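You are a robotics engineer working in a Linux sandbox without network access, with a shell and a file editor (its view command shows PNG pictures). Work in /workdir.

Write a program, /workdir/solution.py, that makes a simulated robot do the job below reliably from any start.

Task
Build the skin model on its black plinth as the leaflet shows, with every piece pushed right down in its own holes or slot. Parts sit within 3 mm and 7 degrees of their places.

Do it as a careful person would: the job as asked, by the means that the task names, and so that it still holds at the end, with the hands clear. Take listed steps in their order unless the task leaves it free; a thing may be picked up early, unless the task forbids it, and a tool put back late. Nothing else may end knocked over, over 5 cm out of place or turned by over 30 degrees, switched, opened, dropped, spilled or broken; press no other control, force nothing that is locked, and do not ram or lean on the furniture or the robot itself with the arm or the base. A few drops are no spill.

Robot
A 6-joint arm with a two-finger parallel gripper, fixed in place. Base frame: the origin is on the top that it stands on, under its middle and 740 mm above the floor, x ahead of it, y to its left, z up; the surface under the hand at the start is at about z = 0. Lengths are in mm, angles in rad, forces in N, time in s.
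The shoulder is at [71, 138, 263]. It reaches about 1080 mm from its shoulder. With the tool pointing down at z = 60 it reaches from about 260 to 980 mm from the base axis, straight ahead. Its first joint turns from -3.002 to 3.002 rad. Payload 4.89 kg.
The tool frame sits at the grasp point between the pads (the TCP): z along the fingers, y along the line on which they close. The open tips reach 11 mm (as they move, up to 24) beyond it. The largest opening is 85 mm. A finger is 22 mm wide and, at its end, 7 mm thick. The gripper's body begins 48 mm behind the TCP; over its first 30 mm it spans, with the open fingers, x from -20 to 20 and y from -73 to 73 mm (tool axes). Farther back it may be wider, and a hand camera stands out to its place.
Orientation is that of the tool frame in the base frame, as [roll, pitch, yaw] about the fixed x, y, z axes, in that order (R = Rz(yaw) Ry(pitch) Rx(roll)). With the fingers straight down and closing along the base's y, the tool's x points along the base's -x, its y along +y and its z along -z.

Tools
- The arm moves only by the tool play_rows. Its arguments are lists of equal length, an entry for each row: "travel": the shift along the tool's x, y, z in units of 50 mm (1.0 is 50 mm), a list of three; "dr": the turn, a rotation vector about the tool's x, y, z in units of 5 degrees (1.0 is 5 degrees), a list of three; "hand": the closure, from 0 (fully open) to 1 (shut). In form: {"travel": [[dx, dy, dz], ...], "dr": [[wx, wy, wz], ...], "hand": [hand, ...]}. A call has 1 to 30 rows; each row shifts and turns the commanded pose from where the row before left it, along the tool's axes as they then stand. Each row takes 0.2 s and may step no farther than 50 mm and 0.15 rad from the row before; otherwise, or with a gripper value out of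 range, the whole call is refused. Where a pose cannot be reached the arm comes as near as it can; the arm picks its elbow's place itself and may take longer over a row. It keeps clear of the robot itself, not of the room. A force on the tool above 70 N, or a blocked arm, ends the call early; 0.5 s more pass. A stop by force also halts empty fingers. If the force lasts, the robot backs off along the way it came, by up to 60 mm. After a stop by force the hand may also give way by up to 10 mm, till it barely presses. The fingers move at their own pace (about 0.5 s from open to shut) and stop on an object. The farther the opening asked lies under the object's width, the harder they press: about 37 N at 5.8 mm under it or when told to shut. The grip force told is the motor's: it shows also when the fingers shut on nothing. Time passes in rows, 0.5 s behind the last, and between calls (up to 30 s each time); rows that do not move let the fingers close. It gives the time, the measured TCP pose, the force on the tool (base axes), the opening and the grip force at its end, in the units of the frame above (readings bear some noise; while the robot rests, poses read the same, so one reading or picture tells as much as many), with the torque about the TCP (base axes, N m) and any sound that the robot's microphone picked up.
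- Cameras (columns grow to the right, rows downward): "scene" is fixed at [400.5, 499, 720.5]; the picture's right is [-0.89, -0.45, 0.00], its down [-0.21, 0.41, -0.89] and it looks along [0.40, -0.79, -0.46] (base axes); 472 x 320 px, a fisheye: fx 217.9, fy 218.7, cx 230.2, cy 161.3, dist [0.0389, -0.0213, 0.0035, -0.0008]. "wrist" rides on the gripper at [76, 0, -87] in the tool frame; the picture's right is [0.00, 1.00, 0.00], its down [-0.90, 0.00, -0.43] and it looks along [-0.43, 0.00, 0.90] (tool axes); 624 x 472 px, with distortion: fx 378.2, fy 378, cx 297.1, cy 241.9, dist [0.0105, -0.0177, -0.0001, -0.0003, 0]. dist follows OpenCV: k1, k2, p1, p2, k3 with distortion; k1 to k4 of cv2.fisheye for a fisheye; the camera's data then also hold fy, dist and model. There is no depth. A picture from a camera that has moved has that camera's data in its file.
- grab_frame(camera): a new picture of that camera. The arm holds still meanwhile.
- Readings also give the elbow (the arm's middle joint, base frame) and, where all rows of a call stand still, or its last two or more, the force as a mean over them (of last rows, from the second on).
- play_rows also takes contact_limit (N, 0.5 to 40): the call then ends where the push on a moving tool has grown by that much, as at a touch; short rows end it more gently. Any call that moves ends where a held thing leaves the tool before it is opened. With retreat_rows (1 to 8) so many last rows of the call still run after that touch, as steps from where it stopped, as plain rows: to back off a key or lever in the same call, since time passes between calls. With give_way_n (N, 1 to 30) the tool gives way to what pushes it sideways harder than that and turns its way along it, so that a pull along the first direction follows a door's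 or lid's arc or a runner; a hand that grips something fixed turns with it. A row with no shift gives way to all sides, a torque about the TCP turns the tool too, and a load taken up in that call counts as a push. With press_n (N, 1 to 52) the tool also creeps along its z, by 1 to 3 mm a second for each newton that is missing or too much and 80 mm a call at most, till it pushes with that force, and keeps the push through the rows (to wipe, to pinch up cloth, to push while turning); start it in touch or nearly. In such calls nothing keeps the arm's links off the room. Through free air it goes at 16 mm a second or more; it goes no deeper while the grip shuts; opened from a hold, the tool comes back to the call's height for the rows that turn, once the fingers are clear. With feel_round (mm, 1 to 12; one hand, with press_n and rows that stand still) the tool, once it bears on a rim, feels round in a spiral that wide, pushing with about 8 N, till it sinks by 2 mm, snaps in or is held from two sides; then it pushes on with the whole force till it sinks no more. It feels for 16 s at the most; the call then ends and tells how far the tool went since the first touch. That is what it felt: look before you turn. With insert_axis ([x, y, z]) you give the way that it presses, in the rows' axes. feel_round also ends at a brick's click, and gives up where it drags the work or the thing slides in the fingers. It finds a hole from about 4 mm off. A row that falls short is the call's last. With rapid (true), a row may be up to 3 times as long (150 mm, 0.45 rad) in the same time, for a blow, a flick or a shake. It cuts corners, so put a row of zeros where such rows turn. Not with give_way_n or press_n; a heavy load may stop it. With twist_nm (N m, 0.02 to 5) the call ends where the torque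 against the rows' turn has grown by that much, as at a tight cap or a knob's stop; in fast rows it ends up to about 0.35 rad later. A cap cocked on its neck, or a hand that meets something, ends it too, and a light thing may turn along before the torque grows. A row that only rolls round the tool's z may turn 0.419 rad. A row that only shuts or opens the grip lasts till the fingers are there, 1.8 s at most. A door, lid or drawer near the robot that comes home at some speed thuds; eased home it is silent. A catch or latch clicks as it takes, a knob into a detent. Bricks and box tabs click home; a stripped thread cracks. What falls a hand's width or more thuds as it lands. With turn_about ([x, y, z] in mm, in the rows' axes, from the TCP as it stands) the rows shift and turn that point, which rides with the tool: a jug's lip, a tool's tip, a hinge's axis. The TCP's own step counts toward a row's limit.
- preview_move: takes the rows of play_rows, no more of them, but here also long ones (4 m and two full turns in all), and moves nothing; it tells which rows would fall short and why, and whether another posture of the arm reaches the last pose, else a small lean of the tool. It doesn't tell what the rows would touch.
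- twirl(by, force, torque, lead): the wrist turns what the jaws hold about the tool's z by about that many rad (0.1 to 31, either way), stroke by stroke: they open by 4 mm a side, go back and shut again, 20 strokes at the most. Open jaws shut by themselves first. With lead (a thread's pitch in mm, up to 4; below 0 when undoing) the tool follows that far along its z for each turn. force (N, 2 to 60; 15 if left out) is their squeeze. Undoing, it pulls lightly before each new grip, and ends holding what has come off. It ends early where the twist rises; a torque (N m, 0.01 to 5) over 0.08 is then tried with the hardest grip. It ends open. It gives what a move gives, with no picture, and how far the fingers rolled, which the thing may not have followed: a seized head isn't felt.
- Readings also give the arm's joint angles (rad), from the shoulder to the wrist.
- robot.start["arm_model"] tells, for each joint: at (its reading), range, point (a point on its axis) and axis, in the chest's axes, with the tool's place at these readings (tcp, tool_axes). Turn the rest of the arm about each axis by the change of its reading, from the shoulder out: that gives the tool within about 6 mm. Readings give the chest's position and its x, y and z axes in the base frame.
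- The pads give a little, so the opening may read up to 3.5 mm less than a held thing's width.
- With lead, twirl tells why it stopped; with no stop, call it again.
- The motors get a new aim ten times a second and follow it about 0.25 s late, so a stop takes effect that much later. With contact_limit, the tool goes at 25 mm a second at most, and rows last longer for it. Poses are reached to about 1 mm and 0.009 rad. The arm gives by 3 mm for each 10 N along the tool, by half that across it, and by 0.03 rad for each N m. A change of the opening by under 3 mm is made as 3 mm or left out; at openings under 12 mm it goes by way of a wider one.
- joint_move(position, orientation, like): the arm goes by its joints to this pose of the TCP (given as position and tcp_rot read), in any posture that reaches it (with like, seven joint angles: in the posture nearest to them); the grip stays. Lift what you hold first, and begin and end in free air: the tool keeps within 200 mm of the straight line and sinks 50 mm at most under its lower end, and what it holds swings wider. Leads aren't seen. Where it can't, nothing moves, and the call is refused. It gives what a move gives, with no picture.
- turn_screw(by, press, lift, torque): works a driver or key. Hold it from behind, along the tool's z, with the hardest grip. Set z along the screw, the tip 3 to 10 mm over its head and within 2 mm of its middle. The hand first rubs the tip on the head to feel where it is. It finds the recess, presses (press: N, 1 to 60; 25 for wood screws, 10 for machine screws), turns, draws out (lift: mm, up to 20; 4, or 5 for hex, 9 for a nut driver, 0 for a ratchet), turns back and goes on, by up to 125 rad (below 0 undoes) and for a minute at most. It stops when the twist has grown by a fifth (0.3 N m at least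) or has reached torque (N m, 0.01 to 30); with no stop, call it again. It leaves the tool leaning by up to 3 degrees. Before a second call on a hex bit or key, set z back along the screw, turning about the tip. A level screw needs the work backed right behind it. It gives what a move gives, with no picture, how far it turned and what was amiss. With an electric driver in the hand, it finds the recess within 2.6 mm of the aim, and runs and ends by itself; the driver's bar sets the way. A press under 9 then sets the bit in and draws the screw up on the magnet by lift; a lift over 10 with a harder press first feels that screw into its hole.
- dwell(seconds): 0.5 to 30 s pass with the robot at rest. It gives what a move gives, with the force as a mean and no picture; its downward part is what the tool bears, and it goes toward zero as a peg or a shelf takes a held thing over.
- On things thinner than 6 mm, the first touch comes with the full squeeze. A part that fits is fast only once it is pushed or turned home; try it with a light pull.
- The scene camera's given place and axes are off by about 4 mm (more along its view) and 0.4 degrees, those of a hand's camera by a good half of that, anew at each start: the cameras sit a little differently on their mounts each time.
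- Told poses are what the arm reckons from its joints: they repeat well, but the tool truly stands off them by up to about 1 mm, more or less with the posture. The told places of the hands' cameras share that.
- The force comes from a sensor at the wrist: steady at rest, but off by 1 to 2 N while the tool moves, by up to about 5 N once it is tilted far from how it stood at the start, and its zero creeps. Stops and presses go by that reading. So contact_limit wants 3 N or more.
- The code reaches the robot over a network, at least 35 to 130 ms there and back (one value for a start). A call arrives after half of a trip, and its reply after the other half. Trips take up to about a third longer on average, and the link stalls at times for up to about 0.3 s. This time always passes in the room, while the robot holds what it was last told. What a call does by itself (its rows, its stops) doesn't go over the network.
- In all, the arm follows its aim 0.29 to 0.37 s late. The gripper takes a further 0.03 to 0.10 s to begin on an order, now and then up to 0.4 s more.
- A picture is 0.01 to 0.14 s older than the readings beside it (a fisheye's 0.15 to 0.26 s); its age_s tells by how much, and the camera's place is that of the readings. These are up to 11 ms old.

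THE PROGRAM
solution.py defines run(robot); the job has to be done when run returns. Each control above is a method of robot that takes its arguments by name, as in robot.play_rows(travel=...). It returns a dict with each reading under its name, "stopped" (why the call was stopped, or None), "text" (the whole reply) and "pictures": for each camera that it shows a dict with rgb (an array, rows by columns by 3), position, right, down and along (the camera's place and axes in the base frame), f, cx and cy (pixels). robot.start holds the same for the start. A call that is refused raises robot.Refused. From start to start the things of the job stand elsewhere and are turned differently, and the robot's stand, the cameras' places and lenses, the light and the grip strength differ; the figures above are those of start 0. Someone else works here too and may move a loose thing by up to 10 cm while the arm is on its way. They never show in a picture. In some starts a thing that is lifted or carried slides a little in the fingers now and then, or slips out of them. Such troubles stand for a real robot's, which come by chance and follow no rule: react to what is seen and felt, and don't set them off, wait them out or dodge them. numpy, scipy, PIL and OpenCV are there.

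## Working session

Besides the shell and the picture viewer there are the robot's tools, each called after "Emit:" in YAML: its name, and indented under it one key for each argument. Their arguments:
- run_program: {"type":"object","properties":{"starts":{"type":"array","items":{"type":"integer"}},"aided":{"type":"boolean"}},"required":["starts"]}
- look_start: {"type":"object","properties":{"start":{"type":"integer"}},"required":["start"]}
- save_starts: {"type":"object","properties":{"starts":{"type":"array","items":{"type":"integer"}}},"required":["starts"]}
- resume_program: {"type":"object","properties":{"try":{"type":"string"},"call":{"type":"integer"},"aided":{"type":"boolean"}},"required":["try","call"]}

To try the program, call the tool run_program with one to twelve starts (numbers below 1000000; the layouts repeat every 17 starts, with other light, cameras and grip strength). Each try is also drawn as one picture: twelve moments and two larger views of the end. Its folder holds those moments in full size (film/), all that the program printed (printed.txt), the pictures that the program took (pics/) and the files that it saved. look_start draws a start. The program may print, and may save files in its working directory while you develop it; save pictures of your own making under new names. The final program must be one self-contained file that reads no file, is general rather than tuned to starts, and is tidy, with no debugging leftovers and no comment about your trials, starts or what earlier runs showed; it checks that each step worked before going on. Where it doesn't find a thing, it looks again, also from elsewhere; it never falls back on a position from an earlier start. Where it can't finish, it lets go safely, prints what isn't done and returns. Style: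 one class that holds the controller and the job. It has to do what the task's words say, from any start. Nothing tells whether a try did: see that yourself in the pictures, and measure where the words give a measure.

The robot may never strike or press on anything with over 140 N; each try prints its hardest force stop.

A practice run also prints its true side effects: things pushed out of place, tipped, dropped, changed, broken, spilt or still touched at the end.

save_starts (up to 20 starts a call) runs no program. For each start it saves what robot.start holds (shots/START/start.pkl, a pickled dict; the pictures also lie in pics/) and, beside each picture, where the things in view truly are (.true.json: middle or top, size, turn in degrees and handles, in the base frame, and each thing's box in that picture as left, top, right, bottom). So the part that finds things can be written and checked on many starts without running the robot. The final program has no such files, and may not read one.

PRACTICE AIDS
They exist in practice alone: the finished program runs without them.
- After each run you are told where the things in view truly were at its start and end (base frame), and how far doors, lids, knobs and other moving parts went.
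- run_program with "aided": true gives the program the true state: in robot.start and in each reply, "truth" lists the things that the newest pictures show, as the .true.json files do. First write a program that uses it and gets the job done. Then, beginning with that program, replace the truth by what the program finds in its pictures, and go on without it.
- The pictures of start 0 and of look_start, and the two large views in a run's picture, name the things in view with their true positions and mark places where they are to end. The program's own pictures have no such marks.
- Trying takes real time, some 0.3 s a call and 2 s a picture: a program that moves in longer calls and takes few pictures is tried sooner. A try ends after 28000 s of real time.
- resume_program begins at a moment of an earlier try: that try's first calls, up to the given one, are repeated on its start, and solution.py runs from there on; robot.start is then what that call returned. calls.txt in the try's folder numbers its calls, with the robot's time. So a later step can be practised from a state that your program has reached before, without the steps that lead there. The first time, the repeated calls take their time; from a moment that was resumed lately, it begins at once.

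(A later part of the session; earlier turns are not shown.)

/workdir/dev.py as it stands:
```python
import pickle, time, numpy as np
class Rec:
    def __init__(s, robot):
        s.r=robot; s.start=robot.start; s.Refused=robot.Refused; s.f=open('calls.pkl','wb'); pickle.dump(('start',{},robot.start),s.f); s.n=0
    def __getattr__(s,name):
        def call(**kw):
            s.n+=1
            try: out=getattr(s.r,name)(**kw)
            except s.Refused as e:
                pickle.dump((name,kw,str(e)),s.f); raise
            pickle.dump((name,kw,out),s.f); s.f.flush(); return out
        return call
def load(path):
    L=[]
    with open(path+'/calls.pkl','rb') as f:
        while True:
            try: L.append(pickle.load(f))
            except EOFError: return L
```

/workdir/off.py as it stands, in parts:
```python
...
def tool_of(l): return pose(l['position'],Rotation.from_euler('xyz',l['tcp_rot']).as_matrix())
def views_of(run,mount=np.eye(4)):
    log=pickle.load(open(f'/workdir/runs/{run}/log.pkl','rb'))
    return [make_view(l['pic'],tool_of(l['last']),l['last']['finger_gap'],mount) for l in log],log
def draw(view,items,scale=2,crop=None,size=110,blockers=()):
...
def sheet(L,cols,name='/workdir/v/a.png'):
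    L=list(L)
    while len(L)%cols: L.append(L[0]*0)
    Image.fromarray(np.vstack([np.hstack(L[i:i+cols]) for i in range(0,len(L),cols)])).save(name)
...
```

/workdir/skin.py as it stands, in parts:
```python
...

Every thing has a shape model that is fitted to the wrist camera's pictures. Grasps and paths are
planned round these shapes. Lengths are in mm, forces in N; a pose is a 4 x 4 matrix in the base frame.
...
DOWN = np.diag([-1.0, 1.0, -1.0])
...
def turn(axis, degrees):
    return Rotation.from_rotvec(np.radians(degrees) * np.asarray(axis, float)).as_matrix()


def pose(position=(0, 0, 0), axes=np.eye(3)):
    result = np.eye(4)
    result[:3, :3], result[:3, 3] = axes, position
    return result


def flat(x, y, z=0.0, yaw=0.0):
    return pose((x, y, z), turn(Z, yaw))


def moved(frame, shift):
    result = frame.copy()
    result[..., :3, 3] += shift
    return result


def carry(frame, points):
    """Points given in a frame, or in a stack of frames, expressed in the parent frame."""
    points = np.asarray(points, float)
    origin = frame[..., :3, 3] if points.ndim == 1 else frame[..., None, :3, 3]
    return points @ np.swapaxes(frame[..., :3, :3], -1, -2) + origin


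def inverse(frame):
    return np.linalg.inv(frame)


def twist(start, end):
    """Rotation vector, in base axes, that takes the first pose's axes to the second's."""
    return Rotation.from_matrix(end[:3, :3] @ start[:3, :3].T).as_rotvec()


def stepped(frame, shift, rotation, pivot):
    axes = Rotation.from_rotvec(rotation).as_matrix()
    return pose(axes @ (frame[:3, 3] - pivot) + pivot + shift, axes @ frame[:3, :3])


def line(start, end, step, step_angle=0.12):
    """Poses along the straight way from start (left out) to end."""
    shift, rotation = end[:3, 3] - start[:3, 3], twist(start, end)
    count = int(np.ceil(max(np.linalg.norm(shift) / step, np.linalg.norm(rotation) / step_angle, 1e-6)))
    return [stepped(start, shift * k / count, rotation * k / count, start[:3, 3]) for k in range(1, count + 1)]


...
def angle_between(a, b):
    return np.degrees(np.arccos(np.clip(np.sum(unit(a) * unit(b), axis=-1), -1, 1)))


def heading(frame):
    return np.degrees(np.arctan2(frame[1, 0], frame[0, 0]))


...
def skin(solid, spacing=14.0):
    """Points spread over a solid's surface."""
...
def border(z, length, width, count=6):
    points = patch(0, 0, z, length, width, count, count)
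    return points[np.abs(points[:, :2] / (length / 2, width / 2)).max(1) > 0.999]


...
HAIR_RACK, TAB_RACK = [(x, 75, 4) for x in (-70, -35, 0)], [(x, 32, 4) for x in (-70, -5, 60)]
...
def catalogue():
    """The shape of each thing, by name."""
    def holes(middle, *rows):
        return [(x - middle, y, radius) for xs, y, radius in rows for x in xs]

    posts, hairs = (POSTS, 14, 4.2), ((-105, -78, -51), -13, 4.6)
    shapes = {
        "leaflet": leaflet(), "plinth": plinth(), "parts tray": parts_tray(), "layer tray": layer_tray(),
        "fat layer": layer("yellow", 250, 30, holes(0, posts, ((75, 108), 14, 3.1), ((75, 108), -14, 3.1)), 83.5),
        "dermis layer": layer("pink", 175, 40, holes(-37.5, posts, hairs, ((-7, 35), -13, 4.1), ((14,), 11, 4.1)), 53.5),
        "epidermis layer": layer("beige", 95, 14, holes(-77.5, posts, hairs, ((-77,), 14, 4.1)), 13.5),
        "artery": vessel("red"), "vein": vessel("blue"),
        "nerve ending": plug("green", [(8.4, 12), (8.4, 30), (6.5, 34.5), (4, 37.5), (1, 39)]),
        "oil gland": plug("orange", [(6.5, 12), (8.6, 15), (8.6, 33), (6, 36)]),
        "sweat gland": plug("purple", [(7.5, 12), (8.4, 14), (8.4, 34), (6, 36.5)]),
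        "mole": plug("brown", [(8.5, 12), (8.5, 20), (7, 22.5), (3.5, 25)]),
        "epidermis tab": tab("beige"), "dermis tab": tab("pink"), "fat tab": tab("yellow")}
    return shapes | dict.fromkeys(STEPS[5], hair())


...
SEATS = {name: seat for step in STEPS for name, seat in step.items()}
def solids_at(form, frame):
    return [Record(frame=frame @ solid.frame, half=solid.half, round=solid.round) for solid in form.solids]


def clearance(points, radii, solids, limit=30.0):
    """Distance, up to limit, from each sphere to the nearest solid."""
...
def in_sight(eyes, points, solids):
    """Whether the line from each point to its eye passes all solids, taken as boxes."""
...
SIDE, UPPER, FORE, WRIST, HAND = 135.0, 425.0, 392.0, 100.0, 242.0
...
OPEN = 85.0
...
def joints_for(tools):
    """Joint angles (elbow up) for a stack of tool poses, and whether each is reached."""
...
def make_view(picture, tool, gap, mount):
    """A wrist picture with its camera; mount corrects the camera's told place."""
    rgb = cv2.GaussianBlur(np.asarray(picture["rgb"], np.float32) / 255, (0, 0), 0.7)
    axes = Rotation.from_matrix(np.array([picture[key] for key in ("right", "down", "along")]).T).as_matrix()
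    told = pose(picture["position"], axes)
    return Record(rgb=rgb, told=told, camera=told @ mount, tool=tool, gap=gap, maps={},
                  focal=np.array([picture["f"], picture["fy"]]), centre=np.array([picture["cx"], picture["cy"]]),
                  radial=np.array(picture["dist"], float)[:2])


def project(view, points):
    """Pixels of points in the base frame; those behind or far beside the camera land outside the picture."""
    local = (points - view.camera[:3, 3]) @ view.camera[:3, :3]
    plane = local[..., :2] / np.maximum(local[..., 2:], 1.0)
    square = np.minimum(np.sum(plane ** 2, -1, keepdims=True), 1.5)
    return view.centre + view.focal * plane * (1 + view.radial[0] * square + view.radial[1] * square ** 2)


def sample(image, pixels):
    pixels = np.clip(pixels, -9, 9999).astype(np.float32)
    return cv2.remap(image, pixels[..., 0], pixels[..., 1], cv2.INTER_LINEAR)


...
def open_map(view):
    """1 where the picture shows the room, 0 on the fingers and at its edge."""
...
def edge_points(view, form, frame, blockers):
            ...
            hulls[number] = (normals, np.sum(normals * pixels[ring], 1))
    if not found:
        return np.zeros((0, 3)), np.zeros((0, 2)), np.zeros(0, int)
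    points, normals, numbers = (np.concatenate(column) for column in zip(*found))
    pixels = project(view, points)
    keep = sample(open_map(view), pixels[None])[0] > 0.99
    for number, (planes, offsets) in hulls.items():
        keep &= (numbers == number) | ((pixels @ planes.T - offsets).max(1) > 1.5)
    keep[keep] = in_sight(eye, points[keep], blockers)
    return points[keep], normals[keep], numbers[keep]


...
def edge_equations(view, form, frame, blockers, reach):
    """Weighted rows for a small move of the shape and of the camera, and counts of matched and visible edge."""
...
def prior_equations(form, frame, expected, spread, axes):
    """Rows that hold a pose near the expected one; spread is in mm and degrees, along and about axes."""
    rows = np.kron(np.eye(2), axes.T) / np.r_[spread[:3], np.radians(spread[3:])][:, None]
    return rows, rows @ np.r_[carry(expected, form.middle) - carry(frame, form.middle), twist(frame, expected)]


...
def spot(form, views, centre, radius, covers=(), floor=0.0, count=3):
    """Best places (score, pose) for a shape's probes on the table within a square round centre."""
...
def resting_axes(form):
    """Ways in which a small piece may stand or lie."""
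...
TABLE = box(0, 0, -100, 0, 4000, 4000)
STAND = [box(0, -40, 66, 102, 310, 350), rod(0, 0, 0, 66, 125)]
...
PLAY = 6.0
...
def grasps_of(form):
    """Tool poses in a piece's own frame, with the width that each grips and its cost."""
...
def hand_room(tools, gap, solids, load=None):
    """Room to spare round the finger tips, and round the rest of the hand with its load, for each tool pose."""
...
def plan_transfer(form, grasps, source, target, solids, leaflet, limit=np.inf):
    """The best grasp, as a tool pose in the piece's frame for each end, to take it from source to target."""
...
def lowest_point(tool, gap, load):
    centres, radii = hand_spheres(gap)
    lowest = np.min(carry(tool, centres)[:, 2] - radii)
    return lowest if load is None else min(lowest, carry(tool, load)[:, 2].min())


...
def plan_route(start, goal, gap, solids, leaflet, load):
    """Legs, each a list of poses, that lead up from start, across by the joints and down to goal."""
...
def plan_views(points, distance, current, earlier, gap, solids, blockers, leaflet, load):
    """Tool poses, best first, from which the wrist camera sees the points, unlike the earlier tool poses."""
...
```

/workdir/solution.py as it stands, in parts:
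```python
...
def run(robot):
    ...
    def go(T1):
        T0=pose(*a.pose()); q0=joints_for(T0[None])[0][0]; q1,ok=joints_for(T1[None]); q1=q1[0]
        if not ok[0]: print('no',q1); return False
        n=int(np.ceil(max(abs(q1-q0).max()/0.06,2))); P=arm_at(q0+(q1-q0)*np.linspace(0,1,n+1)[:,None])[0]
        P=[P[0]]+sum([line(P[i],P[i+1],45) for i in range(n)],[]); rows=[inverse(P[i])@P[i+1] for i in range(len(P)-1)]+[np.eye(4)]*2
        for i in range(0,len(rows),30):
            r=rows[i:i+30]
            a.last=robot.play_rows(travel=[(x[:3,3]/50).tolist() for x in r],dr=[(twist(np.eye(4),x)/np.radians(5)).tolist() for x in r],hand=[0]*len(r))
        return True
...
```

```bash
cd /workdir; cat > src/f_job.py <<'E'
# ---------------------------------------------------------------- the job

FIXTURES = ["parts tray", "plinth", "layer tray", "leaflet"]
LAYERS = ["fat layer", "dermis layer", "epidermis layer"]
SMALL = [name for name in SEATS if name not in LAYERS]
MATCH = 0.4


class SkinModelBuilder:
    """Drives the arm, keeps track of where everything is, and builds the model."""

    def __init__(self, robot):
        self.robot = robot
        self.shapes = catalogue()
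        self.grasps = {name: grasps_of(self.shapes[name]) for name in SEATS}
        self.poses, self.since, self.built = {}, {}, []
        self.views, self.mount = [], np.eye(4)
        self.held, self.closure = None, 0.0
        self.read(robot.start)
        self.aim = self.tool

    # ------------------------------------------------------------ what is where

    def solids(self, *without):
        return [solid for name, frame in self.poses.items() if name not in without
                for solid in solids_at(self.shapes[name], frame)]

    def obstacles(self, *without):
        return [TABLE] + STAND + self.solids(*without)

    def leaflet(self):
        return solids_at(self.shapes["leaflet"], self.poses["leaflet"]) if "leaflet" in self.poses else []

    def load(self):
        return carry(self.held.pose, self.shapes[self.held.name].points) if self.held else None

    def seat(self, name):
        carrier, place = SEATS[name]
        return self.poses[carrier] @ pose(place)

    def middle(self, name):
        return carry(self.poses[name], self.shapes[name].middle)

    def set_pose(self, name, frame):
        """Notes a thing's pose; the plinth takes along what is built on it."""
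        if name == "plinth" and self.built:
            change = frame @ inverse(self.poses[name])
            self.poses.update({piece: change @ self.poses[piece] for piece in self.built})
        self.poses[name] = frame

    # ------------------------------------------------------------ moving

    def read(self, reply):
        self.tool = pose(reply["position"], Rotation.from_euler("xyz", reply["tcp_rot"]).as_matrix())
        self.gap = float(reply["finger_gap"])
        self.force = np.array(reply["contact_force"], float)

    def play(self, poses, **options):
        """Sends poses as rows. Gives whether they all ran."""
        for first in range(0, len(poses), 30):
            chunk = poses[first:first + 30]
            rows = [inverse(a) @ b for a, b in zip([self.aim] + chunk, chunk)]
            reply = self.robot.play_rows(travel=[(row[:3, 3] / 50).tolist() for row in rows],
                                         dr=[np.degrees(twist(np.eye(4), row) / 5).tolist() for row in rows],
                                         hand=[self.closure] * len(rows), **options)
            self.read(reply)
            self.aim = self.tool if reply["stopped"] else chunk[-1]
            if reply["stopped"]:
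                return False
        return True

    def move(self, legs, step=40.0, **options):
        """Follows legs of poses, with a short halt after each."""
        poses, last = [], self.aim
        for leg in legs:
            count = len(poses)
            for tool in leg:
                if np.abs(tool - last).max() > 1e-4:
                    poses, last = poses + line(last, tool, step), tool
            poses += [last] * (len(poses) > count)
        ran = self.play(poses + [last], **options)
        if np.linalg.norm(self.aim[:3, 3] - self.tool[:3, 3]) > 2.5:
            self.aim, ran = self.tool, False
        return ran

    def travel(self, goal):
        legs = plan_route(self.aim, goal, self.gap, self.obstacles(), self.leaflet(), self.load())
        if legs is None:
            raise RuntimeError("there is no free way for the arm")
        if not self.move(legs):
            raise RuntimeError("the arm was stopped on its way")

    def settle(self, goal):
        """Goes straight to a nearby pose and trims off what the arm misses it by."""
        self.move([[goal]], 10.0)
        for _ in range(4):
            shift, rotation = goal[:3, 3] - self.tool[:3, 3], twist(self.tool, goal)
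            if np.linalg.norm(shift[:2]) < 0.45 and abs(shift[2]) < 0.8 and np.linalg.norm(rotation) < 0.007:
                break
            self.play([stepped(self.aim, 0.7 * shift, 0.7 * rotation, self.aim[:3, 3])] * 2)

    def rise(self, height):
        return self.move([[moved(self.aim, height * Z)]], 12.0)

    def lower(self, depth, limit=5.0):
        """Goes down till something is touched. Gives the depth that is left."""
        level = self.tool[2, 3] - depth
        self.play(line(self.aim, moved(self.aim, -depth * Z), 3.0), contact_limit=limit)
        return self.tool[2, 3] - level

    def press(self, force, **options):
        down = self.aim[:3, :3].T @ -Z
        self.play([self.aim] * 6, press_n=force, insert_axis=down.tolist(), **options)
        self.aim = self.tool

    def set_gap(self, gap):
        self.closure = float(np.clip(1 - gap / OPEN, 0, 1))
        self.play([self.aim] * 3)

    # ------------------------------------------------------------ looking

    def snap(self):
        view = make_view(self.robot.grab_frame(camera="wrist")["pictures"]["wrist"], self.tool, self.gap, self.mount)
        view.load = solids_at(self.shapes[self.held.name], self.tool @ self.held.pose) if self.held else []
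        for old in self.views[:-12]:
            old.maps.clear()
        self.views.append(view)
        return view

    def look(self, points, distance, count, earlier=(), without=()):
        """Takes pictures of some points from different sides."""
        if not self.held and self.gap < OPEN - 5 and lowest_point(self.aim, self.gap, None) > 120:
            self.set_gap(OPEN)
        views = []
        for _ in range(count):
            tools = [view.tool for view in list(earlier) + views]
            for tool in plan_views(points, distance, self.aim, tools, self.gap, self.obstacles(),
                                   self.solids(*without), self.leaflet(), self.load()):
                legs = plan_route(self.aim, tool, self.gap, self.obstacles(), self.leaflet(), self.load())
                if legs is not None and self.move(legs):
                    views.append(self.snap())
                    break
        return views

    def look_at(self, name, count, earlier=()):
        form = self.shapes[name]
        points = carry(self.poses[name], np.vstack([part.points for part in form.outlines]))
        return self.look(points, 215 + 0.35 * form.size.max(), count, earlier, [name])

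    def best_views(self, name, count):
        """The nearest pictures that show a thing where it lies now."""
        middle = self.middle(name)
        views = [view for view in self.views[self.since[name]:]
                 if sample(open_map(view), project(view, middle)[None, None])[0, 0] > 0.5]
        return sorted(views, key=lambda view: np.linalg.norm(view.camera[:3, 3] - middle))[:count]

    def refit(self, name, frame, views, slack=2.0, reaches=(6, 4, 3, 2, 2)):
        """Fits a thing near a pose; slack is how far off that pose may be."""
        form = self.shapes[name]
        if name in SMALL:
            spread = (slack, slack, slack, 3 * slack, 3 * slack, 0.1 if form.symmetry > 2 else 3 * slack)
        else:
            spread = (slack, slack, 0.5, 0.05, 0.05, slack / 2)
        return fit(form, frame, views, self.solids(name), spread, reaches, frame[:3, :3])

    def oddness(self, name, frame):
        """How far a small piece at this pose would sink into things or float over them."""
        form = self.shapes[name]
        points = carry(frame, form.points)
        room = clearance(points, 0, self.obstacles(name))
        if frame[2, 2] > 0.97 and points[:, 2].min() > 0:
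            room = np.where(form.points[:, 2] <= form.entry, np.maximum(room, 0), room)
        return max(abs(room.min()) - 1.5, 0)

    def starts(self, name, views, centre, radius):
        """Rough poses at which a thing might be."""
        form = self.shapes[name]
        alike = [other for other in self.poses if other != name and self.shapes[other].colour in (form.colour, "hair")]
        covers = [carry(self.poses[other], self.shapes[other].points) for other in alike if name in SMALL]
        if "leaflet" in self.poses and name != "leaflet":
            covers.append(carry(self.poses["leaflet"], self.shapes["leaflet"].outlines[0].points))
        places = spot(form, views, centre, radius, covers, 4.0 * (name in LAYERS), 2 if name in SMALL else 5)
        places = [place for score, place in places if score > max(0.12, 0.5 * places[0][0])]
        if name not in SMALL:
            return [place @ flat(0, 0, 0, yaw) for place in places for yaw in (0, 180)]
        frames = [pose(place[:3, 3] - axes @ form.middle, axes) for place in places for axes in resting_axes(form)]
        if form.kind in ("hair", "tab") and "parts tray" in self.poses:
            racked = [self.poses["parts tray"] @ pose(p) for p in (HAIR_RACK if form.kind == "hair" else TAB_RACK)]
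            frames += [frame for frame in racked
                       if all(np.linalg.norm(frame[:3, 3] - self.poses[other][:3, 3]) > 12 for other in alike)]
        return frames

    def search(self, name, views, centre, radius):
        """Seeks a thing in the pictures, and notes its pose if it is found."""
        def worth(result):
            oddness = self.oddness(name, result.pose) if name in SMALL else 0.0
            return result.match * result.seen / (result.seen + 25) - 0.04 * oddness

        rough = [self.refit(name, frame, views, 12.0, (12, 8, 5)) for frame in self.starts(name, views, centre, radius)]
        fine = [self.refit(name, result.pose, views, 5.0) for result in sorted(rough, key=worth)[-5:]]
        best = max(fine, key=worth, default=None)
        if best is None or worth(best) < 0.3:
            return False
        self.set_pose(name, best.pose)
        self.since[name] = min(k for k, view in enumerate(self.views) if any(view is used for used in views))
        return True

    def survey(self):
        """Finds the large things from high up, with the arm's base at rest till the leaflet is known."""
        base = np.degrees(joints_for(self.tool[None])[0][0, 0])
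        centre = self.tool[:3, 3]
        self.rise(max(420 - centre[2], 1))
        self.set_gap(OPEN)
        for count, (yaw, lean) in enumerate(((70, 10), (0, 0), (-70, 10), (-120, 15), (-35, 30), (35, 30), (130, 15))):
            axes = turn(Z, base + yaw) @ turn(Y, -lean) @ DOWN
            self.travel(pose(turn(Z, base) @ (430, 138, 800) + HAND * axes[:, 2], axes))
            self.snap()
            if count >= 3:
                for name in FIXTURES + LAYERS:
                    if name not in self.poses:
                        near = name in LAYERS and "layer tray" in self.poses
                        self.search(name, self.views, *((self.middle("layer tray"), 220) if near else (centre, 700)))
                if all(name in self.poses for name in FIXTURES + LAYERS):
                    return

    def calibrate(self):
        """Learns how the camera sits on the hand from the holes of the layers, seen from several sides."""
        names = [name for name in LAYERS if name in self.poses]
        views = self.look(np.array([self.middle(name) for name in names]), 250, 6, without=names)
        for reach in (12, 9, 6, 4, 3, 2, 2, 2):
            blocks, values = [], []
            weights = 1 / np.r_[[2.5] * 3, [0.005] * 3]
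            blocks.append(np.c_[np.diag(weights), np.zeros((6, 6 * len(names)))])
            values.append(-weights * np.r_[self.mount[:3, 3], twist(np.eye(4), self.mount)])
            for number, name in enumerate(names):
                form, frame = self.shapes[name], self.poses[name]
                level = flat(frame[0, 3], frame[1, 3], frame[2, 3], heading(frame))
                rows, wanted = prior_equations(form, frame, level, (9, 9, 3, 0.1, 0.1, 5), np.eye(3))
                equations = [(rows, np.zeros((6, 6)), wanted)]
                equations += [edge_equations(view, form, frame, self.solids(name), reach)[:3] for view in views]
                for by_shape, by_camera, wanted in equations:
                    blocks.append(np.c_[by_camera, np.kron(np.eye(len(names))[number], by_shape)])
                    values.append(wanted)
            steps = np.linalg.lstsq(np.vstack(blocks), np.concatenate(values), rcond=None)[0].reshape(-1, 6)
            self.mount = self.mount @ stepped(np.eye(4), steps[0, :3], steps[0, 3:], np.zeros(3))
            for name, step in zip(names, steps[1:]):
                self.poses[name] = stepped(self.poses[name], step[:3], step[3:], self.middle(name))
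            for view in self.views:
                view.camera, view.maps = view.told @ self.mount, {}
        for name in FIXTURES:
            if name in self.poses:
                self.poses[name] = self.refit(name, self.poses[name], self.best_views(name, 5), 4.0).pose

    def find_small_pieces(self):
        tray = self.poses["parts tray"]
        views = self.look(carry(tray, border(20, 200, 200)), 400, 4, without=["parts tray"])
        self.poses["parts tray"] = self.refit("parts tray", tray, views).pose
        for name in SMALL[::-1]:
            self.search(name, views, self.middle("parts tray"), 300)

    def confirm(self, name, fresh, slack=2.0):
        """Refines a thing's pose with new pictures. Gives whether they show it there."""
        alone = self.refit(name, self.poses[name], fresh, slack)
        if alone.seen < 10 or alone.match < MATCH:
            return False
        older = [view for view in self.best_views(name, 4) if all(view is not new for new in fresh)]
        joint = self.refit(name, self.poses[name], fresh + older[:3], slack)
        agreed = np.dot(joint.matches[:len(fresh)], joint.counts[:len(fresh)]) > 0.75 * alone.match * alone.seen
        self.set_pose(name, joint.pose if agreed else alone.pose)
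        return True

    def find(self, name):
        """Seeks a thing anew: first round its last place, then farther and farther over the table."""
        centre = self.middle(name if name in self.poses else "parts tray" if name in SMALL else "plinth") * (1, 1, 0)
        offsets = [(0, 0, 0)] + [turn(Z, yaw) @ X * 280 for yaw in range(0, 360, 60)]
        for offset in offsets:
            views = self.look((centre + offset + 20 * Z)[None], 360, 3, without=[name])
            if views and self.search(name, views, centre + offset, 200):
                return
        raise RuntimeError(f"the {name} is nowhere to be seen")

    def locate(self, name, count):
        """Makes sure of a thing's pose from close by."""
        for _ in range(3):
            if name in self.poses and self.confirm(name, self.look_at(name, count)):
                return
            self.find(name)
        raise RuntimeError(f"the {name} cannot be made out")

    # ------------------------------------------------------------ handling

    def widest_gap(self, tool, width, solids):
        for extra in (16, 12, 9):
            if min(room.min() for room in hand_room(tool[None], width + extra, solids)) > 2.5:
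                return width + extra
        return width + PLAY

    def pick(self, name, plan):
        """Takes a piece with the planned grasp and lifts it free. Gives whether it is held."""
        form, others = self.shapes[name], self.obstacles(name)
        tool = self.poses[name] @ plan.pick
        self.set_gap(self.widest_gap(tool, plan.width, others))
        self.travel(moved(tool, 45 * Z))
        if not self.confirm(name, [self.snap()]):
            return False
        tool = self.poses[name] @ plan.pick
        self.settle(moved(tool, 30 * Z))
        if self.lower(self.tool[2, 3] - tool[2, 3]) > 2.0:
            self.rise(45)
            return False
        opening = self.gap
        self.set_gap(0)
        if abs(self.gap - plan.width + 1) > 4:
            self.set_gap(opening)
            self.rise(45)
            return False
        miss = inverse(self.tool) @ self.poses.pop(name) @ plan.pick
        miss = pose(miss[:3, 3] * (1, 0, 1), turn(Y, np.degrees(twist(np.eye(4), miss)[1])))
        self.held = Record(name=name, pose=miss @ inverse(plan.pick), gap=self.gap,
                           spin=plan.place @ inverse(plan.pick), width=plan.width)
        heights = np.arange(8, 73, 4)
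        rooms = [clearance(carry(moved(self.tool, h * Z), self.load()), 0, others, 10.0).min() for h in heights]
        self.rise(heights[np.argmax(rooms)])
        return True

    def check_hold(self, view):
        """Refines the held piece's pose in the hand. Gives whether it is still there."""
        if self.gap < self.held.gap - 3:
            return False
        form, frame = self.shapes[self.held.name], view.tool @ self.held.pose
        result = fit(form, frame, [view], [], (0.6, 0.2, 0.6, 0.3, 1.5, 0.3), axes=view.tool[:3, :3])
        if result.match > MATCH:
            self.held.pose = inverse(view.tool) @ result.pose
        return True

    def release(self):
        name = self.held.name
        frame = self.tool @ self.held.pose
        self.set_gap(self.widest_gap(self.tool, self.held.width, self.obstacles()))
        self.held, self.poses[name], self.since[name] = None, frame, len(self.views)
        self.rise(45)

    def insert(self):
        """Brings the held piece over its holes, pushes it home and lets go."""
        name = self.held.name
        form, carrier = self.shapes[name], SEATS[name][0]

        def home():
            return self.seat(name) @ self.held.spin @ inverse(self.held.pose)

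        self.travel(moved(home(), (form.entry + 14) * Z))
        view = self.snap()
        if not self.check_hold(view):
            self.held = None
            return False
        if not self.confirm(carrier, [view]):
            raise RuntimeError("carrier")
        goal = home()
        self.settle(moved(goal, (form.entry + 4) * Z))
        left = self.lower(self.tool[2, 3] - goal[2, 3] + 1.5) - 1.5
        if left > form.entry - 2.5:
            self.press(12, feel_round=4)
            left = self.lower(max(self.tool[2, 3] - goal[2, 3] + 1.5, 1)) - 1.5
        self.press(15)
        self.rise(5)
        self.release()
        return True

    def check_seat(self, name):
        seat = self.seat(name)
        views = self.look_at(name, 2)
        result = self.refit(name, self.poses[name], views, 3.0)
        self.poses[name] = result.pose
        self.built.append(name)
        self.confirm("plinth", views)
        return True

    def put_in(self, name):
        form = self.shapes[name]
        for _ in range(3):
            if name == "fat layer":
                self.locate("plinth", 2)
            self.locate(name, 2)
            plan = plan_transfer(form, self.grasps[name], self.poses[name], self.seat(name),
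                                 self.obstacles(name), self.leaflet())
            if plan is None:
                print("no plan", name)
                return
            if self.pick(name, plan) and self.insert() and self.check_seat(name):
                return

    def build(self):
        self.survey()
        self.calibrate()
        self.find_small_pieces()
        for name in SEATS:
            self.put_in(name)


def run(robot):
    SkinModelBuilder(robot).build()
E
python3 - <<'E'
p='/workdir/src/d_vision.py'; s=open(p).read()
s=s.replace("keep[keep] = in_sight(eye, points[keep], blockers)","keep[keep] = in_sight(eye, points[keep], blockers + (view.load if view.load_name != form else []))") if False else s
s=s.replace("gap=gap, maps={},","gap=gap, maps={}, load=[],")
s=s.replace("keep[keep] = in_sight(eye, points[keep], blockers)","keep[keep] = in_sight(eye, points[keep], blockers + view.load)")
open(p,'w').write(s)
p='/workdir/src/f_job.py'; s=open(p).read()
s=s.replace("result = fit(form, frame, [view], [], (0.6","view.load = []\n        result = fit(form, frame, [view], [], (0.6")
s=s.replace("""            self.held.pose = inverse(view.tool) @ result.pose
""","""            self.held.pose = inverse(view.tool) @ result.pose
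        view.load = solids_at(form, view.tool @ self.held.pose)
""")
open(p,'w').write(s)
E
cat > trailer.py <<'E'


# ======== DEV
import pickle as _pk, time as _tm, traceback as _tb
np.set_printoptions(suppress=True,linewidth=200,precision=2)
_LOG=None; _T0=_tm.time(); _B=SkinModelBuilder; _R=[None]
def _log(*a):
    print(f"[{getattr(_R[0],'n',0)}]",*a,file=_LOG,flush=True)
def _d(T,form=None):
    p=T[:3,3] if form is None else carry(T,form.middle)
    return f"{np.round(p,1)} yaw {heading(T):.1f} tilt {angle_between(T[:3,2],Z):.1f}"
def _e(A,B):
    D=inverse(A)@B; return f"d{np.round(D[:3,3],2)} r{np.round(np.degrees(twist(np.eye(4),D)),2)}"
class _Rec:
    def __init__(s, robot):
        s.r=robot; s.start=robot.start; s.Refused=robot.Refused; s.f=open('calls.pkl','wb'); _pk.dump(('start',{},robot.start),s.f); s.n=0; s.last=robot.start
    def __getattr__(s,name):
        def call(**kw):
            s.n+=1
            try: out=getattr(s.r,name)(**kw)
            except s.Refused as e:
                _pk.dump((name,kw,str(e)),s.f); raise
            _pk.dump((name,kw,out),s.f); s.f.flush()
            if name=='play_rows':
                s.last=out
                if out['stopped'] or 'press_n' in kw: _log('   rows',{k:v for k,v in kw.items() if k not in('travel','dr','hand','insert_axis')},'z',out['position'][2],'F',out['contact_force'],'gap',out['finger_gap'],'|',out['stopped'],'|',out['text'][:out['text'].find('time_s')][:300].replace('\n',' ') if 'press_n' in kw else '')
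            return out
        return call
def _wrap(name,fmt):
    f=getattr(_B,name,None)
    if f is None: return
    def g(self,*a,**k):
        before=dict(self.poses); held=self.held and Record(**vars(self.held)); t=_tm.time()
        out=f(self,*a,**k)
        try:
            m=fmt(self,a,out,before,held)
            if m is not None: _log(name,m,f'({_tm.time()-t:.0f}s)' if _tm.time()-t>3 else '')
        except Exception as e: _log(name,'fmt',repr(e))
        return out
    setattr(_B,name,g)
_fit=fit; _last=[]
def fit(*a,**k):
    r=_fit(*a,**k); _last.append(r); del _last[:-8]; return r
def _m(k=1): return ' '.join(f"m{np.round(r.matches,2)} n{np.array(r.counts,int)}" for r in _last[-k:])
_wrap('search',lambda s,a,o,b,h:f"{a[0]} {o} {_d(s.poses[a[0]],s.shapes[a[0]]) if o else ''} best {max([r.match for r in _last[-5:]],default=0):.2f}")
_wrap('calibrate',lambda s,a,o,b,h:_e(np.eye(4),s.mount)+' '+'; '.join(_d(s.poses[n]) for n in LAYERS if n in s.poses))
_wrap('confirm',lambda s,a,o,b,h:f"{a[0]} {o} v{len(s.views)-1} {_d(s.poses[a[0]],s.shapes[a[0]])} {_e(b[a[0]],s.poses[a[0]])} {_m()}")
_wrap('check_hold',lambda s,a,o,b,h:f"{o} v{len(s.views)-1} gap {s.gap} foot(tool) {np.round(s.held.pose[:3,3]-h.pose[:3,3],2)} rot {np.round(np.degrees(twist(h.pose,s.held.pose)),2)} {_m()}")
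_wrap('settle',lambda s,a,o,b,h:f"{np.round(s.tool[:3,3]-a[0][:3,3],2)} {np.round(np.degrees(twist(a[0],s.tool)),2)}")
_wrap('lower',lambda s,a,o,b,h:f"{a[0]:.1f} left {o:.1f} F {s.force}")
_wrap('pick',lambda s,a,o,b,h:f"{a[0]} {o} gap {s.gap} F {s.force} M {_R[0].last['moment']} lean {angle_between(s.tool[:3,2],-Z):.0f} cost {a[1].cost:.1f} tool {_d(inverse(a[1].pick))}")
_wrap('release',lambda s,a,o,b,h:f"{h.name} {_e(s.seat(h.name)@h.spin,s.poses[h.name])}")
_wrap('check_seat',lambda s,a,o,b,h:f"{a[0]} {o} v{len(s.views)-1} {_e(s.seat(a[0]),s.poses[a[0]])} t={_R[0].last['time_s']} real {_tm.time()-_T0:.0f}")
def run(robot):
    global _LOG
    _LOG=open('dev.txt','w'); _R[0]=_Rec(robot); b=_B(_R[0])
    try: b.build()
    except Exception: _log(_tb.format_exc()); print(_tb.format_exc()[-400:])
    _pk.dump(dict(poses=b.poses,mount=b.mount,built=b.built),open('state.pkl','wb'))
    return b
E
cat > mkdev.sh <<'E'
cd /workdir; cat src/[a-z]_*.py > skin.py; cat skin.py trailer.py > solution.py; python3 -c "import solution" ; wc -l skin.py
E
sh mkdev.sh
```

```text
1233 skin.py
```

Emit:
run_program:
  starts: [0]

```text
start 0: the program ran to its end; ended at 237 s after 92 calls; force stops 0; side effects: none; picture: runs/009_start0/film.png
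truly, at the start (base frame, mm): skin model plinth middle [616.0, 31.0, 50.0], turned -48.0 degrees; fat layer middle [301.0, -179.0, 19.0], turned 45.0 degrees; dermis layer middle [359.0, -238.0, 24.0], turned 45.0 degrees; epidermis layer middle [418.0, -297.0, 11.0], turned 45.0 degrees; model artery middle [780.0, 288.0, 19.0], turned -14.0 degrees; model vein middle [859.0, 248.0, 17.0], turned -52.0 degrees; model sweat gland middle [821.0, 104.0, 23.0], turned -175.0 degrees; model mole middle [749.0, 88.0, 17.0], turned 66.0 degrees; model oil gland middle [834.0, 188.0, 24.0], turned -90.0 degrees; model nerve ending middle [718.0, 295.0, 20.0], turned 41.0 degrees; model hair middle [668.0, 181.0, 57.0], turned 45.0 degrees; model hair middle [693.0, 205.0, 57.0], turned 45.0 degrees; model hair middle [718.0, 230.0, 57.0], turned 45.0 degrees; epidermis name tab middle [745.0, 196.0, 22.0], turned 45.0 degrees; dermis name tab middle [790.0, 242.0, 22.0], turned 45.0 degrees; fat name tab middle [699.0, 150.0, 22.0], turned 45.0 degrees
truly, at the end (base frame, mm): skin model plinth middle [616.0, 31.0, 50.0], turned -48.0 degrees; fat layer middle [632.0, 45.0, 33.0], turned -47.0 degrees; dermis layer middle [373.0, -253.0, 24.0], turned 63.0 degrees; epidermis layer middle [430.0, -295.0, 11.0], turned 45.0 degrees; model artery middle [780.0, 288.0, 19.0], turned -14.0 degrees; model vein middle [859.0, 248.0, 17.0], turned -52.0 degrees; model nerve ending middle [718.0, 295.0, 20.0], turned 41.0 degrees; model hair middle [693.0, 205.0, 57.0], turned 45.0 degrees; epidermis name tab middle [745.0, 196.0, 22.0], turned 45.0 degrees; dermis name tab middle [790.0, 242.0, 22.0], turned 45.0 degrees; fat name tab middle [699.0, 150.0, 22.0], turned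 45.0 degrees; layer tray middle [359.0, -238.0, 7.0], turned 45.0 degrees
(name, plan) and self.insert() and self.check_seat(name):
                                 ~~~~~~~~~~~^^
  File "solution.py", line 1183, in insert
    self.travel(moved(home(), (form.entry + 14) * Z))
    ~~~~~~~~~~~^^^^^^^^^^^^^^^^^^^^^^^^^^^^^^^^^^^^^^
  File "solution.py", line 921, in travel
    raise RuntimeError("the arm was stopped on its way")
RuntimeError: the arm was stopped on its way
```

```bash
cd /workdir; cut -c1-260 runs/009_start0/dev.txt; tail -5 runs/009_start0/calls.txt | cut -c1-250
```

```text
[10] search parts tray True [771.  175.4  15.7] yaw 45.3 tilt 0.0 best 0.47 
[10] search plinth True [609.4  32.   47.7] yaw -47.6 tilt 0.0 best 0.56 
[10] search layer tray True [ 357. -233.    4.] yaw 44.9 tilt 0.1 best 0.72 
[10] search leaflet True [388.1 213.2 125.9] yaw 38.4 tilt 0.2 best 0.66 
[10] search fat layer True [ 299.3 -173.6   18. ] yaw 44.7 tilt 0.0 best 0.67 
[10] search dermis layer True [ 359.5 -230.6   23.4] yaw 44.7 tilt 0.0 best 0.70 
[10] search epidermis layer True [ 417.5 -288.7   10.4] yaw 44.7 tilt 0.0 best 0.66 
[28] calibrate d[-0.43  0.2  -0.44] r[-0.51  0.06  0.08] [ 300.3 -179.2    4.2] yaw 44.8 tilt 0.1; [ 358.2 -237.4    3.9] yaw 44.7 tilt 0.0; [ 416.5 -296.2    3.9] yaw 44.7 tilt 0.0 (49s)
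[38] search fat tab True [698.1 150.1  21.7] yaw 44.9 tilt 0.2 best 0.83 
[38] search dermis tab True [790.2 241.7  21.6] yaw 45.2 tilt 0.5 best 0.78 
[38] search epidermis tab True [743.5 196.8  21.6] yaw 45.1 tilt 3.8 best 0.71 
[38] search third hair True [668.  180.3  55.9] yaw 44.9 tilt 0.1 best 0.86 
[38] search second hair True [692.7 205.2  55.1] yaw 44.9 tilt 0.4 best 0.85 
[38] search first hair True [717.3 229.7  56.3] yaw 44.9 tilt 0.6 best 0.85 
[38] search sweat gland True [820.6 104.   20.8] yaw 121.0 tilt 4.0 best 0.90 
[38] search nerve ending True [717.7 294.2  22.1] yaw -120.9 tilt 3.0 best 0.88 
[38] search oil gland True [833.3 186.9  23.3] yaw 90.6 tilt 0.8 best 0.86 
[38] search mole True [748.9  87.8  16.8] yaw 119.7 tilt 0.9 best 0.97 
[38] search vein True [859.2 246.8  15.8] yaw 128.8 tilt 10.8 best 0.90 
[38] search artery True [782.4 298.6  17.9] yaw 165.4 tilt 0.4 best 0.57 
[42] confirm plinth True v15 [615.7  30.9  48.7] yaw -47.7 tilt 0.0 d[ 0.19  0.16 -0.87] r[0.01 0.02 0.12] m[0.94 0.98 0.94 0.9 ] n[251 226  18 216] 
[46] confirm fat layer True v17 [ 300.1 -179.1   19.3] yaw 44.8 tilt 0.1 d[-0.07  0.15  0.08] r[ 0.01  0.01 -0.  ] m[0.95 0.87 0.91 0.83 0.94] n[142 157  63 124 153] 
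[49] confirm fat layer True v18 [ 300.3 -179.2   19.2] yaw 44.8 tilt 0.1 d[ 0.07 -0.12 -0.05] r[ 0.   -0.   -0.01] m[0.85 0.92 0.84 0.93] n[100  63 124 153] 
[54] settle [-0.05 -0.16 -0.45] [0.27 0.22 0.27] (4s)
[55] lower 29.5 left 0.9 F [-0.7 -0.1 -0.7] 
[57] pick fat layer True gap 56.0 F [-0.5 -0.1 -3.7] M [-0.04, -0.03, -0.01] lean 20 cost 3.9 tool [35.3 -0.  57.2] yaw -0.0 tilt 160.0 (17s)
[60] check_hold True v19 gap 56.0 foot(tool) [-0.41 -0.15 -0.91] rot [-0.32 -2.19  0.53] m[0.77] n[59] 
[60] confirm plinth True v19 [615.9  30.8  48.6] yaw -47.7 tilt 0.1 d[ 0.22  0.07 -0.11] r[ 0.    0.01 -0.01] m[0.98 0.94 0.98 0.94] n[170  18 226 251] 
[63] settle [-0.05 -0.19 -0.39] [-0.04 -0.14  0.11] (6s)
[64]    rows {'contact_limit': 5.0} z 60.4 F [0.2, 0.6, -2.3] gap 56.0 | stopped in row 30: the force on the tool changed by as much as was asked; the commanded pose now lies on the row's line, as far along as the tool got | 
[64] lower 88.6 left 7.1 F [ 0.2  0.6 -2.3] (11s)
[65]    rows {'press_n': 15} z 59.7 F [-4.2, -2.0, 15.6] gap 56.0 | None | 
[68] release fat layer d[1.42 0.11 5.57] r[ 0.09 -0.7  -0.12] 
[74] confirm plinth True v21 [615.9  30.7  48.5] yaw -47.7 tilt 0.1 d[ 0.04 -0.04 -0.11] r[ 0. -0. -0.] m[0.91 0.85 0.98 0.   0.99] n[219 201 170   0 220] 
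[74] check_seat fat layer True v21 d[0.63 0.82 4.05] r[ 0.08 -0.68  0.67] t=201.8 real 192 (12s)
[80] confirm dermis layer True v23 [ 358.1 -237.4   23.9] yaw 44.8 tilt 0.0 d[-0.01  0.02 -0.01] r[-0.01 -0.01  0.03] m[0.91 0.92 0.74 0.75 0.9 ] n[184 185 182 199 192] 
[83] confirm dermis layer True v24 [ 358.1 -237.4   23.9] yaw 44.8 tilt 0.0 d[-0.01  0.06  0.02] r[-0.   -0.    0.03] m[0.76 0.73 0.74 0.88] n[263 182 199 192] 
[88] settle [-0.93  0.25  0.87] [ 0.49 -0.34 -0.36] (4s)
[89] lower 30.9 left -0.1 F [-1.   0.3 -1. ] 
[91] pick dermis layer True gap 56.0 F [-0.3  0.5 -4.6] M [-0.01, -0.1, -0.05] lean 20 cost 1.6 tool [ 4.9 -0.  42.8] yaw -0.0 tilt 160.0 (17s)
[92]    rows {} z 205.4 F [-1.3, 0.6, -1.3] gap 0.0 | stopped in row 6: the held thing left the tool; the commanded pose is now the measured one | 
[92] Traceback (most recent call last):
  File "solution.py", line 1290, in run
    try: b.build()
         ~~~~~~~^^
  File "solution.py", line 1229, in build
    self.put_in(name)
    ~~~~~~~~~~~^^^^^^
  File "solution.py", line 1221, in put_in
    if self.pick(name, plan) and self.insert() and self.check_seat(name):
                                 ~~~~~~~~~~~^^
  File "solution.py", line 1183, in insert
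    self.travel(moved(home(), (form.entry + 14) * Z))
    ~~~~~~~~~~~^^^^^^^^^^^^^^^^^^^^^^^^^^^^^^^^^^^^^^
  File "solution.py", line 921, in travel
    raise RuntimeError("the arm was stopped on its way")
RuntimeError: the arm was stopped on its way

88 229.8 s play_rows
89 232.7 s play_rows
90 234.2 s play_rows
91 235.6 s play_rows
92 237.2 s play_rows
```

View /workdir/runs/009_start0/film.png

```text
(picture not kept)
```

```bash
cd /workdir; sed -n 54,76p runs/009_start0/calls.txt | tr '\n' ';'; cat > t7.py <<'E'
from off import *
import dev
L=dev.load('runs/009_start0')
for i in (55,56,57,59,63,64,65,66,67,91,92):
    n,kw,o=L[i]; print(i,len(kw['travel']),o['text'].replace('\n',' | ')[:420])
E
python3 t7.py; ls runs/009_start0/pics | tr '\n' ' '
```

```text
54 152.1 s play_rows;55 154.8 s play_rows;56 156.3 s play_rows;57 157.8 s play_rows;58 164.8 s play_rows;59 169.6 s play_rows;60 169.7 s grab_frame;61 171.3 s play_rows;62 172.4 s play_rows;63 173.7 s play_rows;64 180.4 s play_rows;65 182.3 s play_rows;66 183.7 s play_rows;67 185.2 s play_rows;68 187.1 s play_rows;69 190.9 s play_rows;70 193.5 s play_rows;71 193.6 s grab_frame;72 200.4 s play_rows;73 201.8 s play_rows;74 201.9 s grab_frame;75 203.5 s play_rows;76 210.4 s play_rows;55 10 time_s: 154.8 | position: [263.1, -216.5, 46.9] | tcp_rot: [-3.134, -0.349, 0.784] | contact_force: [-0.7, -0.1, -0.7] | moment: [0.05, -0.13, -0.01] | finger_gap: 72.0 | gripper_force: 0.0 | joint angles: [-1.529, 0.211, 0.0, 2.683, 2.648, 1.321, 0.796] | elbow: [70.9, -87.9, 678.9] | joints allow a turn about the tool's z of: [2.269, -3.84] | chest position: [-0.0, -0.0, 263.1] | chest axes: [[1.0, 0.0, 0.0], [0.0,
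56 3 time_s: 156.3 | position: [262.9, -216.4, 46.9] | tcp_rot: [-3.135, -0.351, 0.784] | contact_force: [-0.8, 0.7, -1.0] | mean force: [-0.96, 0.38, 0.19] | moment: [0.0, -0.3, -0.1] | finger_gap: 56.0 | gripper_force: 36.4 | joint angles: [-1.531, 0.209, 0.0, 2.683, 2.646, 1.319, 0.794] | elbow: [70.9, -87.9, 678.9] | joints allow a turn about the tool's z of: [2.269, -3.84] | chest position: [-0.0, -0.0, 263.1] | ches
57 4 time_s: 157.8 | position: [262.5, -215.6, 62.6] | tcp_rot: [-3.138, -0.347, 0.786] | contact_force: [-0.5, -0.1, -3.7] | mean force: [-0.69, 0.28, -3.89] | moment: [-0.04, -0.03, -0.01] | finger_gap: 56.0 | gripper_force: 36.4 | joint angles: [-1.532, 0.129, 0.0, 2.679, 2.564, 1.319, 0.792] | elbow: [69.0, -53.9, 685.3] | joints allow a turn about the tool's z of: [2.269, -3.84] | chest position: [-0.0, -0.0, 263.1] 
59 20 time_s: 169.6 | position: [597.3, 83.9, 154.0] | tcp_rot: [3.14, -0.352, -0.833] | contact_force: [-0.2, 0.2, -2.5] | mean force: [-0.05, 0.4, -2.72] | moment: [0.07, 0.05, -0.02] | finger_gap: 56.0 | gripper_force: 36.4 | joint angles: [0.024, 0.34, 0.0, 2.124, 2.7, 1.836, -2.314] | elbow: [202.0, 10.2, 664.0] | joints allow a turn about the tool's z of: [5.236, -0.698] | chest position: [-0.0, -0.0, 263.1] | chest 
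63 2 time_s: 173.7 | position: [594.5, 83.6, 141.9] | tcp_rot: [-3.138, -0.391, -0.822] | contact_force: [-0.2, 0.1, -3.0] | moment: [0.08, 0.07, -0.03] | finger_gap: 56.0 | gripper_force: 36.4 | joint angles: [0.035, 0.368, 0.0, 2.157, 2.791, 1.862, -2.323] | elbow: [213.0, 12.1, 658.8] | joints allow a turn about the tool's z of: [5.236, -0.698] | chest position: [-0.0, -0.0, 263.1] | chest axes: [[1.0, 0.0, -0.0001], [
64 30 time_s: 180.4 | position: [595.1, 83.4, 60.4] | tcp_rot: [-3.138, -0.389, -0.824] | contact_force: [0.2, 0.6, -2.3] | moment: [0.03, 0.12, -0.06] | finger_gap: 56.0 | gripper_force: 37.0 | joint angles: [0.035, 0.572, 0.0, 2.176, 3.014, 1.861, -2.323] | elbow: [290.2, 15.1, 619.8] | joints allow a turn about the tool's z of: [5.236, -0.698] | chest position: [-0.0, -0.0, 263.1] | chest axes: [[1.0, 0.0, 0.0], [0.0, 1
65 6 time_s: 182.3 | position: [595.2, 83.3, 59.7] | tcp_rot: [-3.136, -0.401, -0.826] | contact_force: [-4.2, -2.0, 15.6] | mean force: [-3.95, -0.49, 11.59] | moment: [-0.56, 0.48, -0.11] | finger_gap: 56.0 | gripper_force: 36.9 | joint angles: [0.038, 0.579, 0.0, 2.178, 3.03, 1.869, -2.32] | elbow: [291.9, 16.0, 619.1] | joints allow a turn about the tool's z of: [5.236, -0.698] | chest position: [-0.1, -0.0, 263.1] | 
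66 3 time_s: 183.7 | position: [595.3, 83.2, 59.7] | tcp_rot: [-3.138, -0.401, -0.826] | contact_force: [0.1, -0.2, 0.6] | mean force: [-0.48, 0.07, -0.67] | moment: [-0.18, 0.02, -0.05] | finger_gap: 56.0 | gripper_force: 36.4 | joint angles: [0.038, 0.579, 0.0, 2.178, 3.028, 1.871, -2.32] | elbow: [291.9, 16.0, 619.1] | joints allow a turn about the tool's z of: [5.236, -0.698] | chest position: [-0.0, -0.0, 263.1] | ch
67 3 time_s: 185.2 | position: [595.6, 83.2, 58.7] | tcp_rot: [-3.136, -0.393, -0.825] | contact_force: [-0.2, 0.2, -0.1] | mean force: [-0.09, 0.16, -0.17] | moment: [-0.05, -0.05, -0.03] | finger_gap: 72.8 | gripper_force: 0.0 | joint angles: [0.035, 0.578, 0.0, 2.176, 3.023, 1.861, -2.321] | elbow: [292.1, 14.9, 619.1] | joints allow a turn about the tool's z of: [5.236, -0.698] | chest position: [-0.0, -0.0, 263.1] | 
91 3 time_s: 235.6 | position: [343.6, -251.0, 54.4] | tcp_rot: [-3.14, -0.356, 0.775] | contact_force: [-0.3, 0.5, -4.6] | mean force: [-0.49, 0.54, -4.43] | moment: [-0.01, -0.1, -0.05] | finger_gap: 56.0 | gripper_force: 37.0 | joint angles: [-1.304, 0.305, 0.0, 2.494, 2.618, 1.262, 1.033] | elbow: [99.9, -121.0, 668.0] | joints allow a turn about the tool's z of: [1.92, -4.014] | chest position: [-0.0, -0.0, 263.1] | 
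92 30 time_s: 237.2 | position: [344.6, -249.7, 205.4] | tcp_rot: [3.135, -0.353, 0.796] | contact_force: [-1.3, 0.6, -1.3] | moment: [0.0, -0.23, -0.07] | finger_gap: 0.0 | gripper_force: 22.2 | joint angles: [-1.3, -0.131, 0.0, 2.342, 2.035, 1.264, 1.019] | elbow: [52.1, 55.0, 684.0] | joints allow a turn about the tool's z of: [1.92, -4.014] | chest position: [-0.0, -0.0, 263.1] | chest axes: [[1.0, 0.0, 0.0], [0.0, 1.0
000_scene.json 000_scene.png 000_wrist.json 000_wrist.png 005_wrist.json 005_wrist.png 008_wrist.json 008_wrist.png 010_wrist.json 010_wrist.png 013_wrist.json 013_wrist.png 017_wrist.json 017_wrist.png 021_wrist.json 021_wrist.png 025_wrist.json 025_wrist.png 031_wrist.json 031_wrist.png 034_wrist.json 034_wrist.png 038_wrist.json 038_wrist.png 042_wrist.json 042_wrist.png 046_wrist.json 046_wrist.png 049_wrist.json 049_wrist.png 052_wrist.json 052_wrist.png 055_wrist.json 055_wrist.png 057_wrist.json 057_wrist.png 060_wrist.json 060_wrist.png 062_wrist.json 062_wrist.png 066_wrist.json 066_wrist.png 080_wrist.json 080_wrist.png 093_wrist.json 093_wrist.png 097_wrist.json 097_wrist.png 102_wrist.json 102_wrist.png 104_wrist.json 104_wrist.png 107_wrist.json 107_wrist.png 
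```

Emit:
look_start:
  start: 0

```text
time_s: 0.0
position: [558.1, 94.1, 286.1]
tcp_rot: [3.141, -0.002, 3.14]
contact_force: [0.0, 0.0, 0.0]
moment: [0.0, 0.0, 0.0]
finger_gap: 85.2
gripper_force: 0.0
joint angles: [-0.08, 0.072, 0.0, 1.915, 1.984, 1.571, -0.08]
elbow: [90.8, 5.0, 687.3]
chest position: [-0.0, -0.0, 263.1]
chest axes: [[1.0, 0.0004, 0.0], [-0.0004, 1.0, 0.0], [0.0, 0.0, 1.0]]
pictures: runs/010_start0/pics/000_scene.png, runs/010_start0/pics/000_wrist.png
```

View /workdir/runs/010_start0/pics/000_wrist.png

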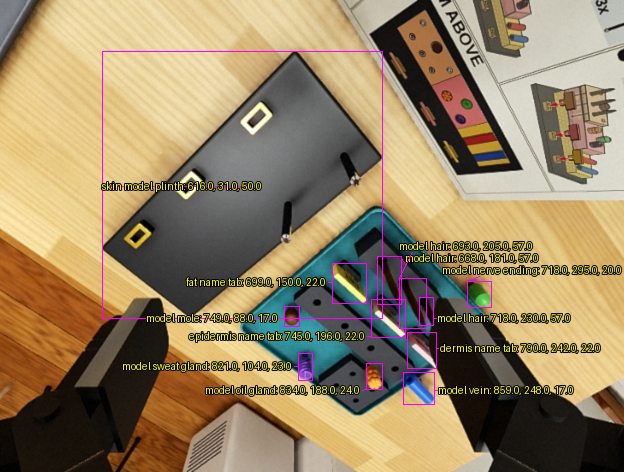

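```bash
cd /workdir; rm -f v/a.png; cat >> off.py <<'E'
import dev
def run_views(run):
    L=dev.load('/workdir/runs/'+run); st=pickle.load(open(f'/workdir/runs/{run}/state.pkl','rb')); V=[]; last=L[0][2]
    for i,(n,kw,o) in enumerate(L):
        if n=='grab_frame':
            if kw['camera']=='wrist':
                v=make_view(o['pictures']['wrist'],tool_of(last),last['finger_gap'],st['mount']); v.call=i; v.truth=o.get('truth'); V.append(v)
        elif isinstance(o,dict) and 'position' in o: last=o
    return V,st,L
E
cat > t8.py <<'E'
from off import *
C=catalogue(); V,st,L=run_views('009_start0')
P=st['poses']['plinth']; F=st['poses']['fat layer']
r=fit(C['fat layer'],F,V[20:22],[],(3,3,3,2,2,2)); print(inverse(P)@r.pose,r.pose[2,3],P[2,3],r.matches)
ims=[draw(V[i],[(C['plinth'],P)]+([(C['fat layer'],r.pose)] if i>19 else []),1) for i in (15,19,20,21)]
sheet(ims,2)
E
python3 t8.py
```

```text
[[ 1.   -0.01  0.    0.37]
 [ 0.01  1.    0.01 20.52]
 [-0.   -0.01  1.   18.43]
 [ 0.    0.    0.    1.  ]] 17.1376168830735 -1.290940444063566 [np.float64(0.9330554754639654), np.float64(0.8502445376955612)]
```

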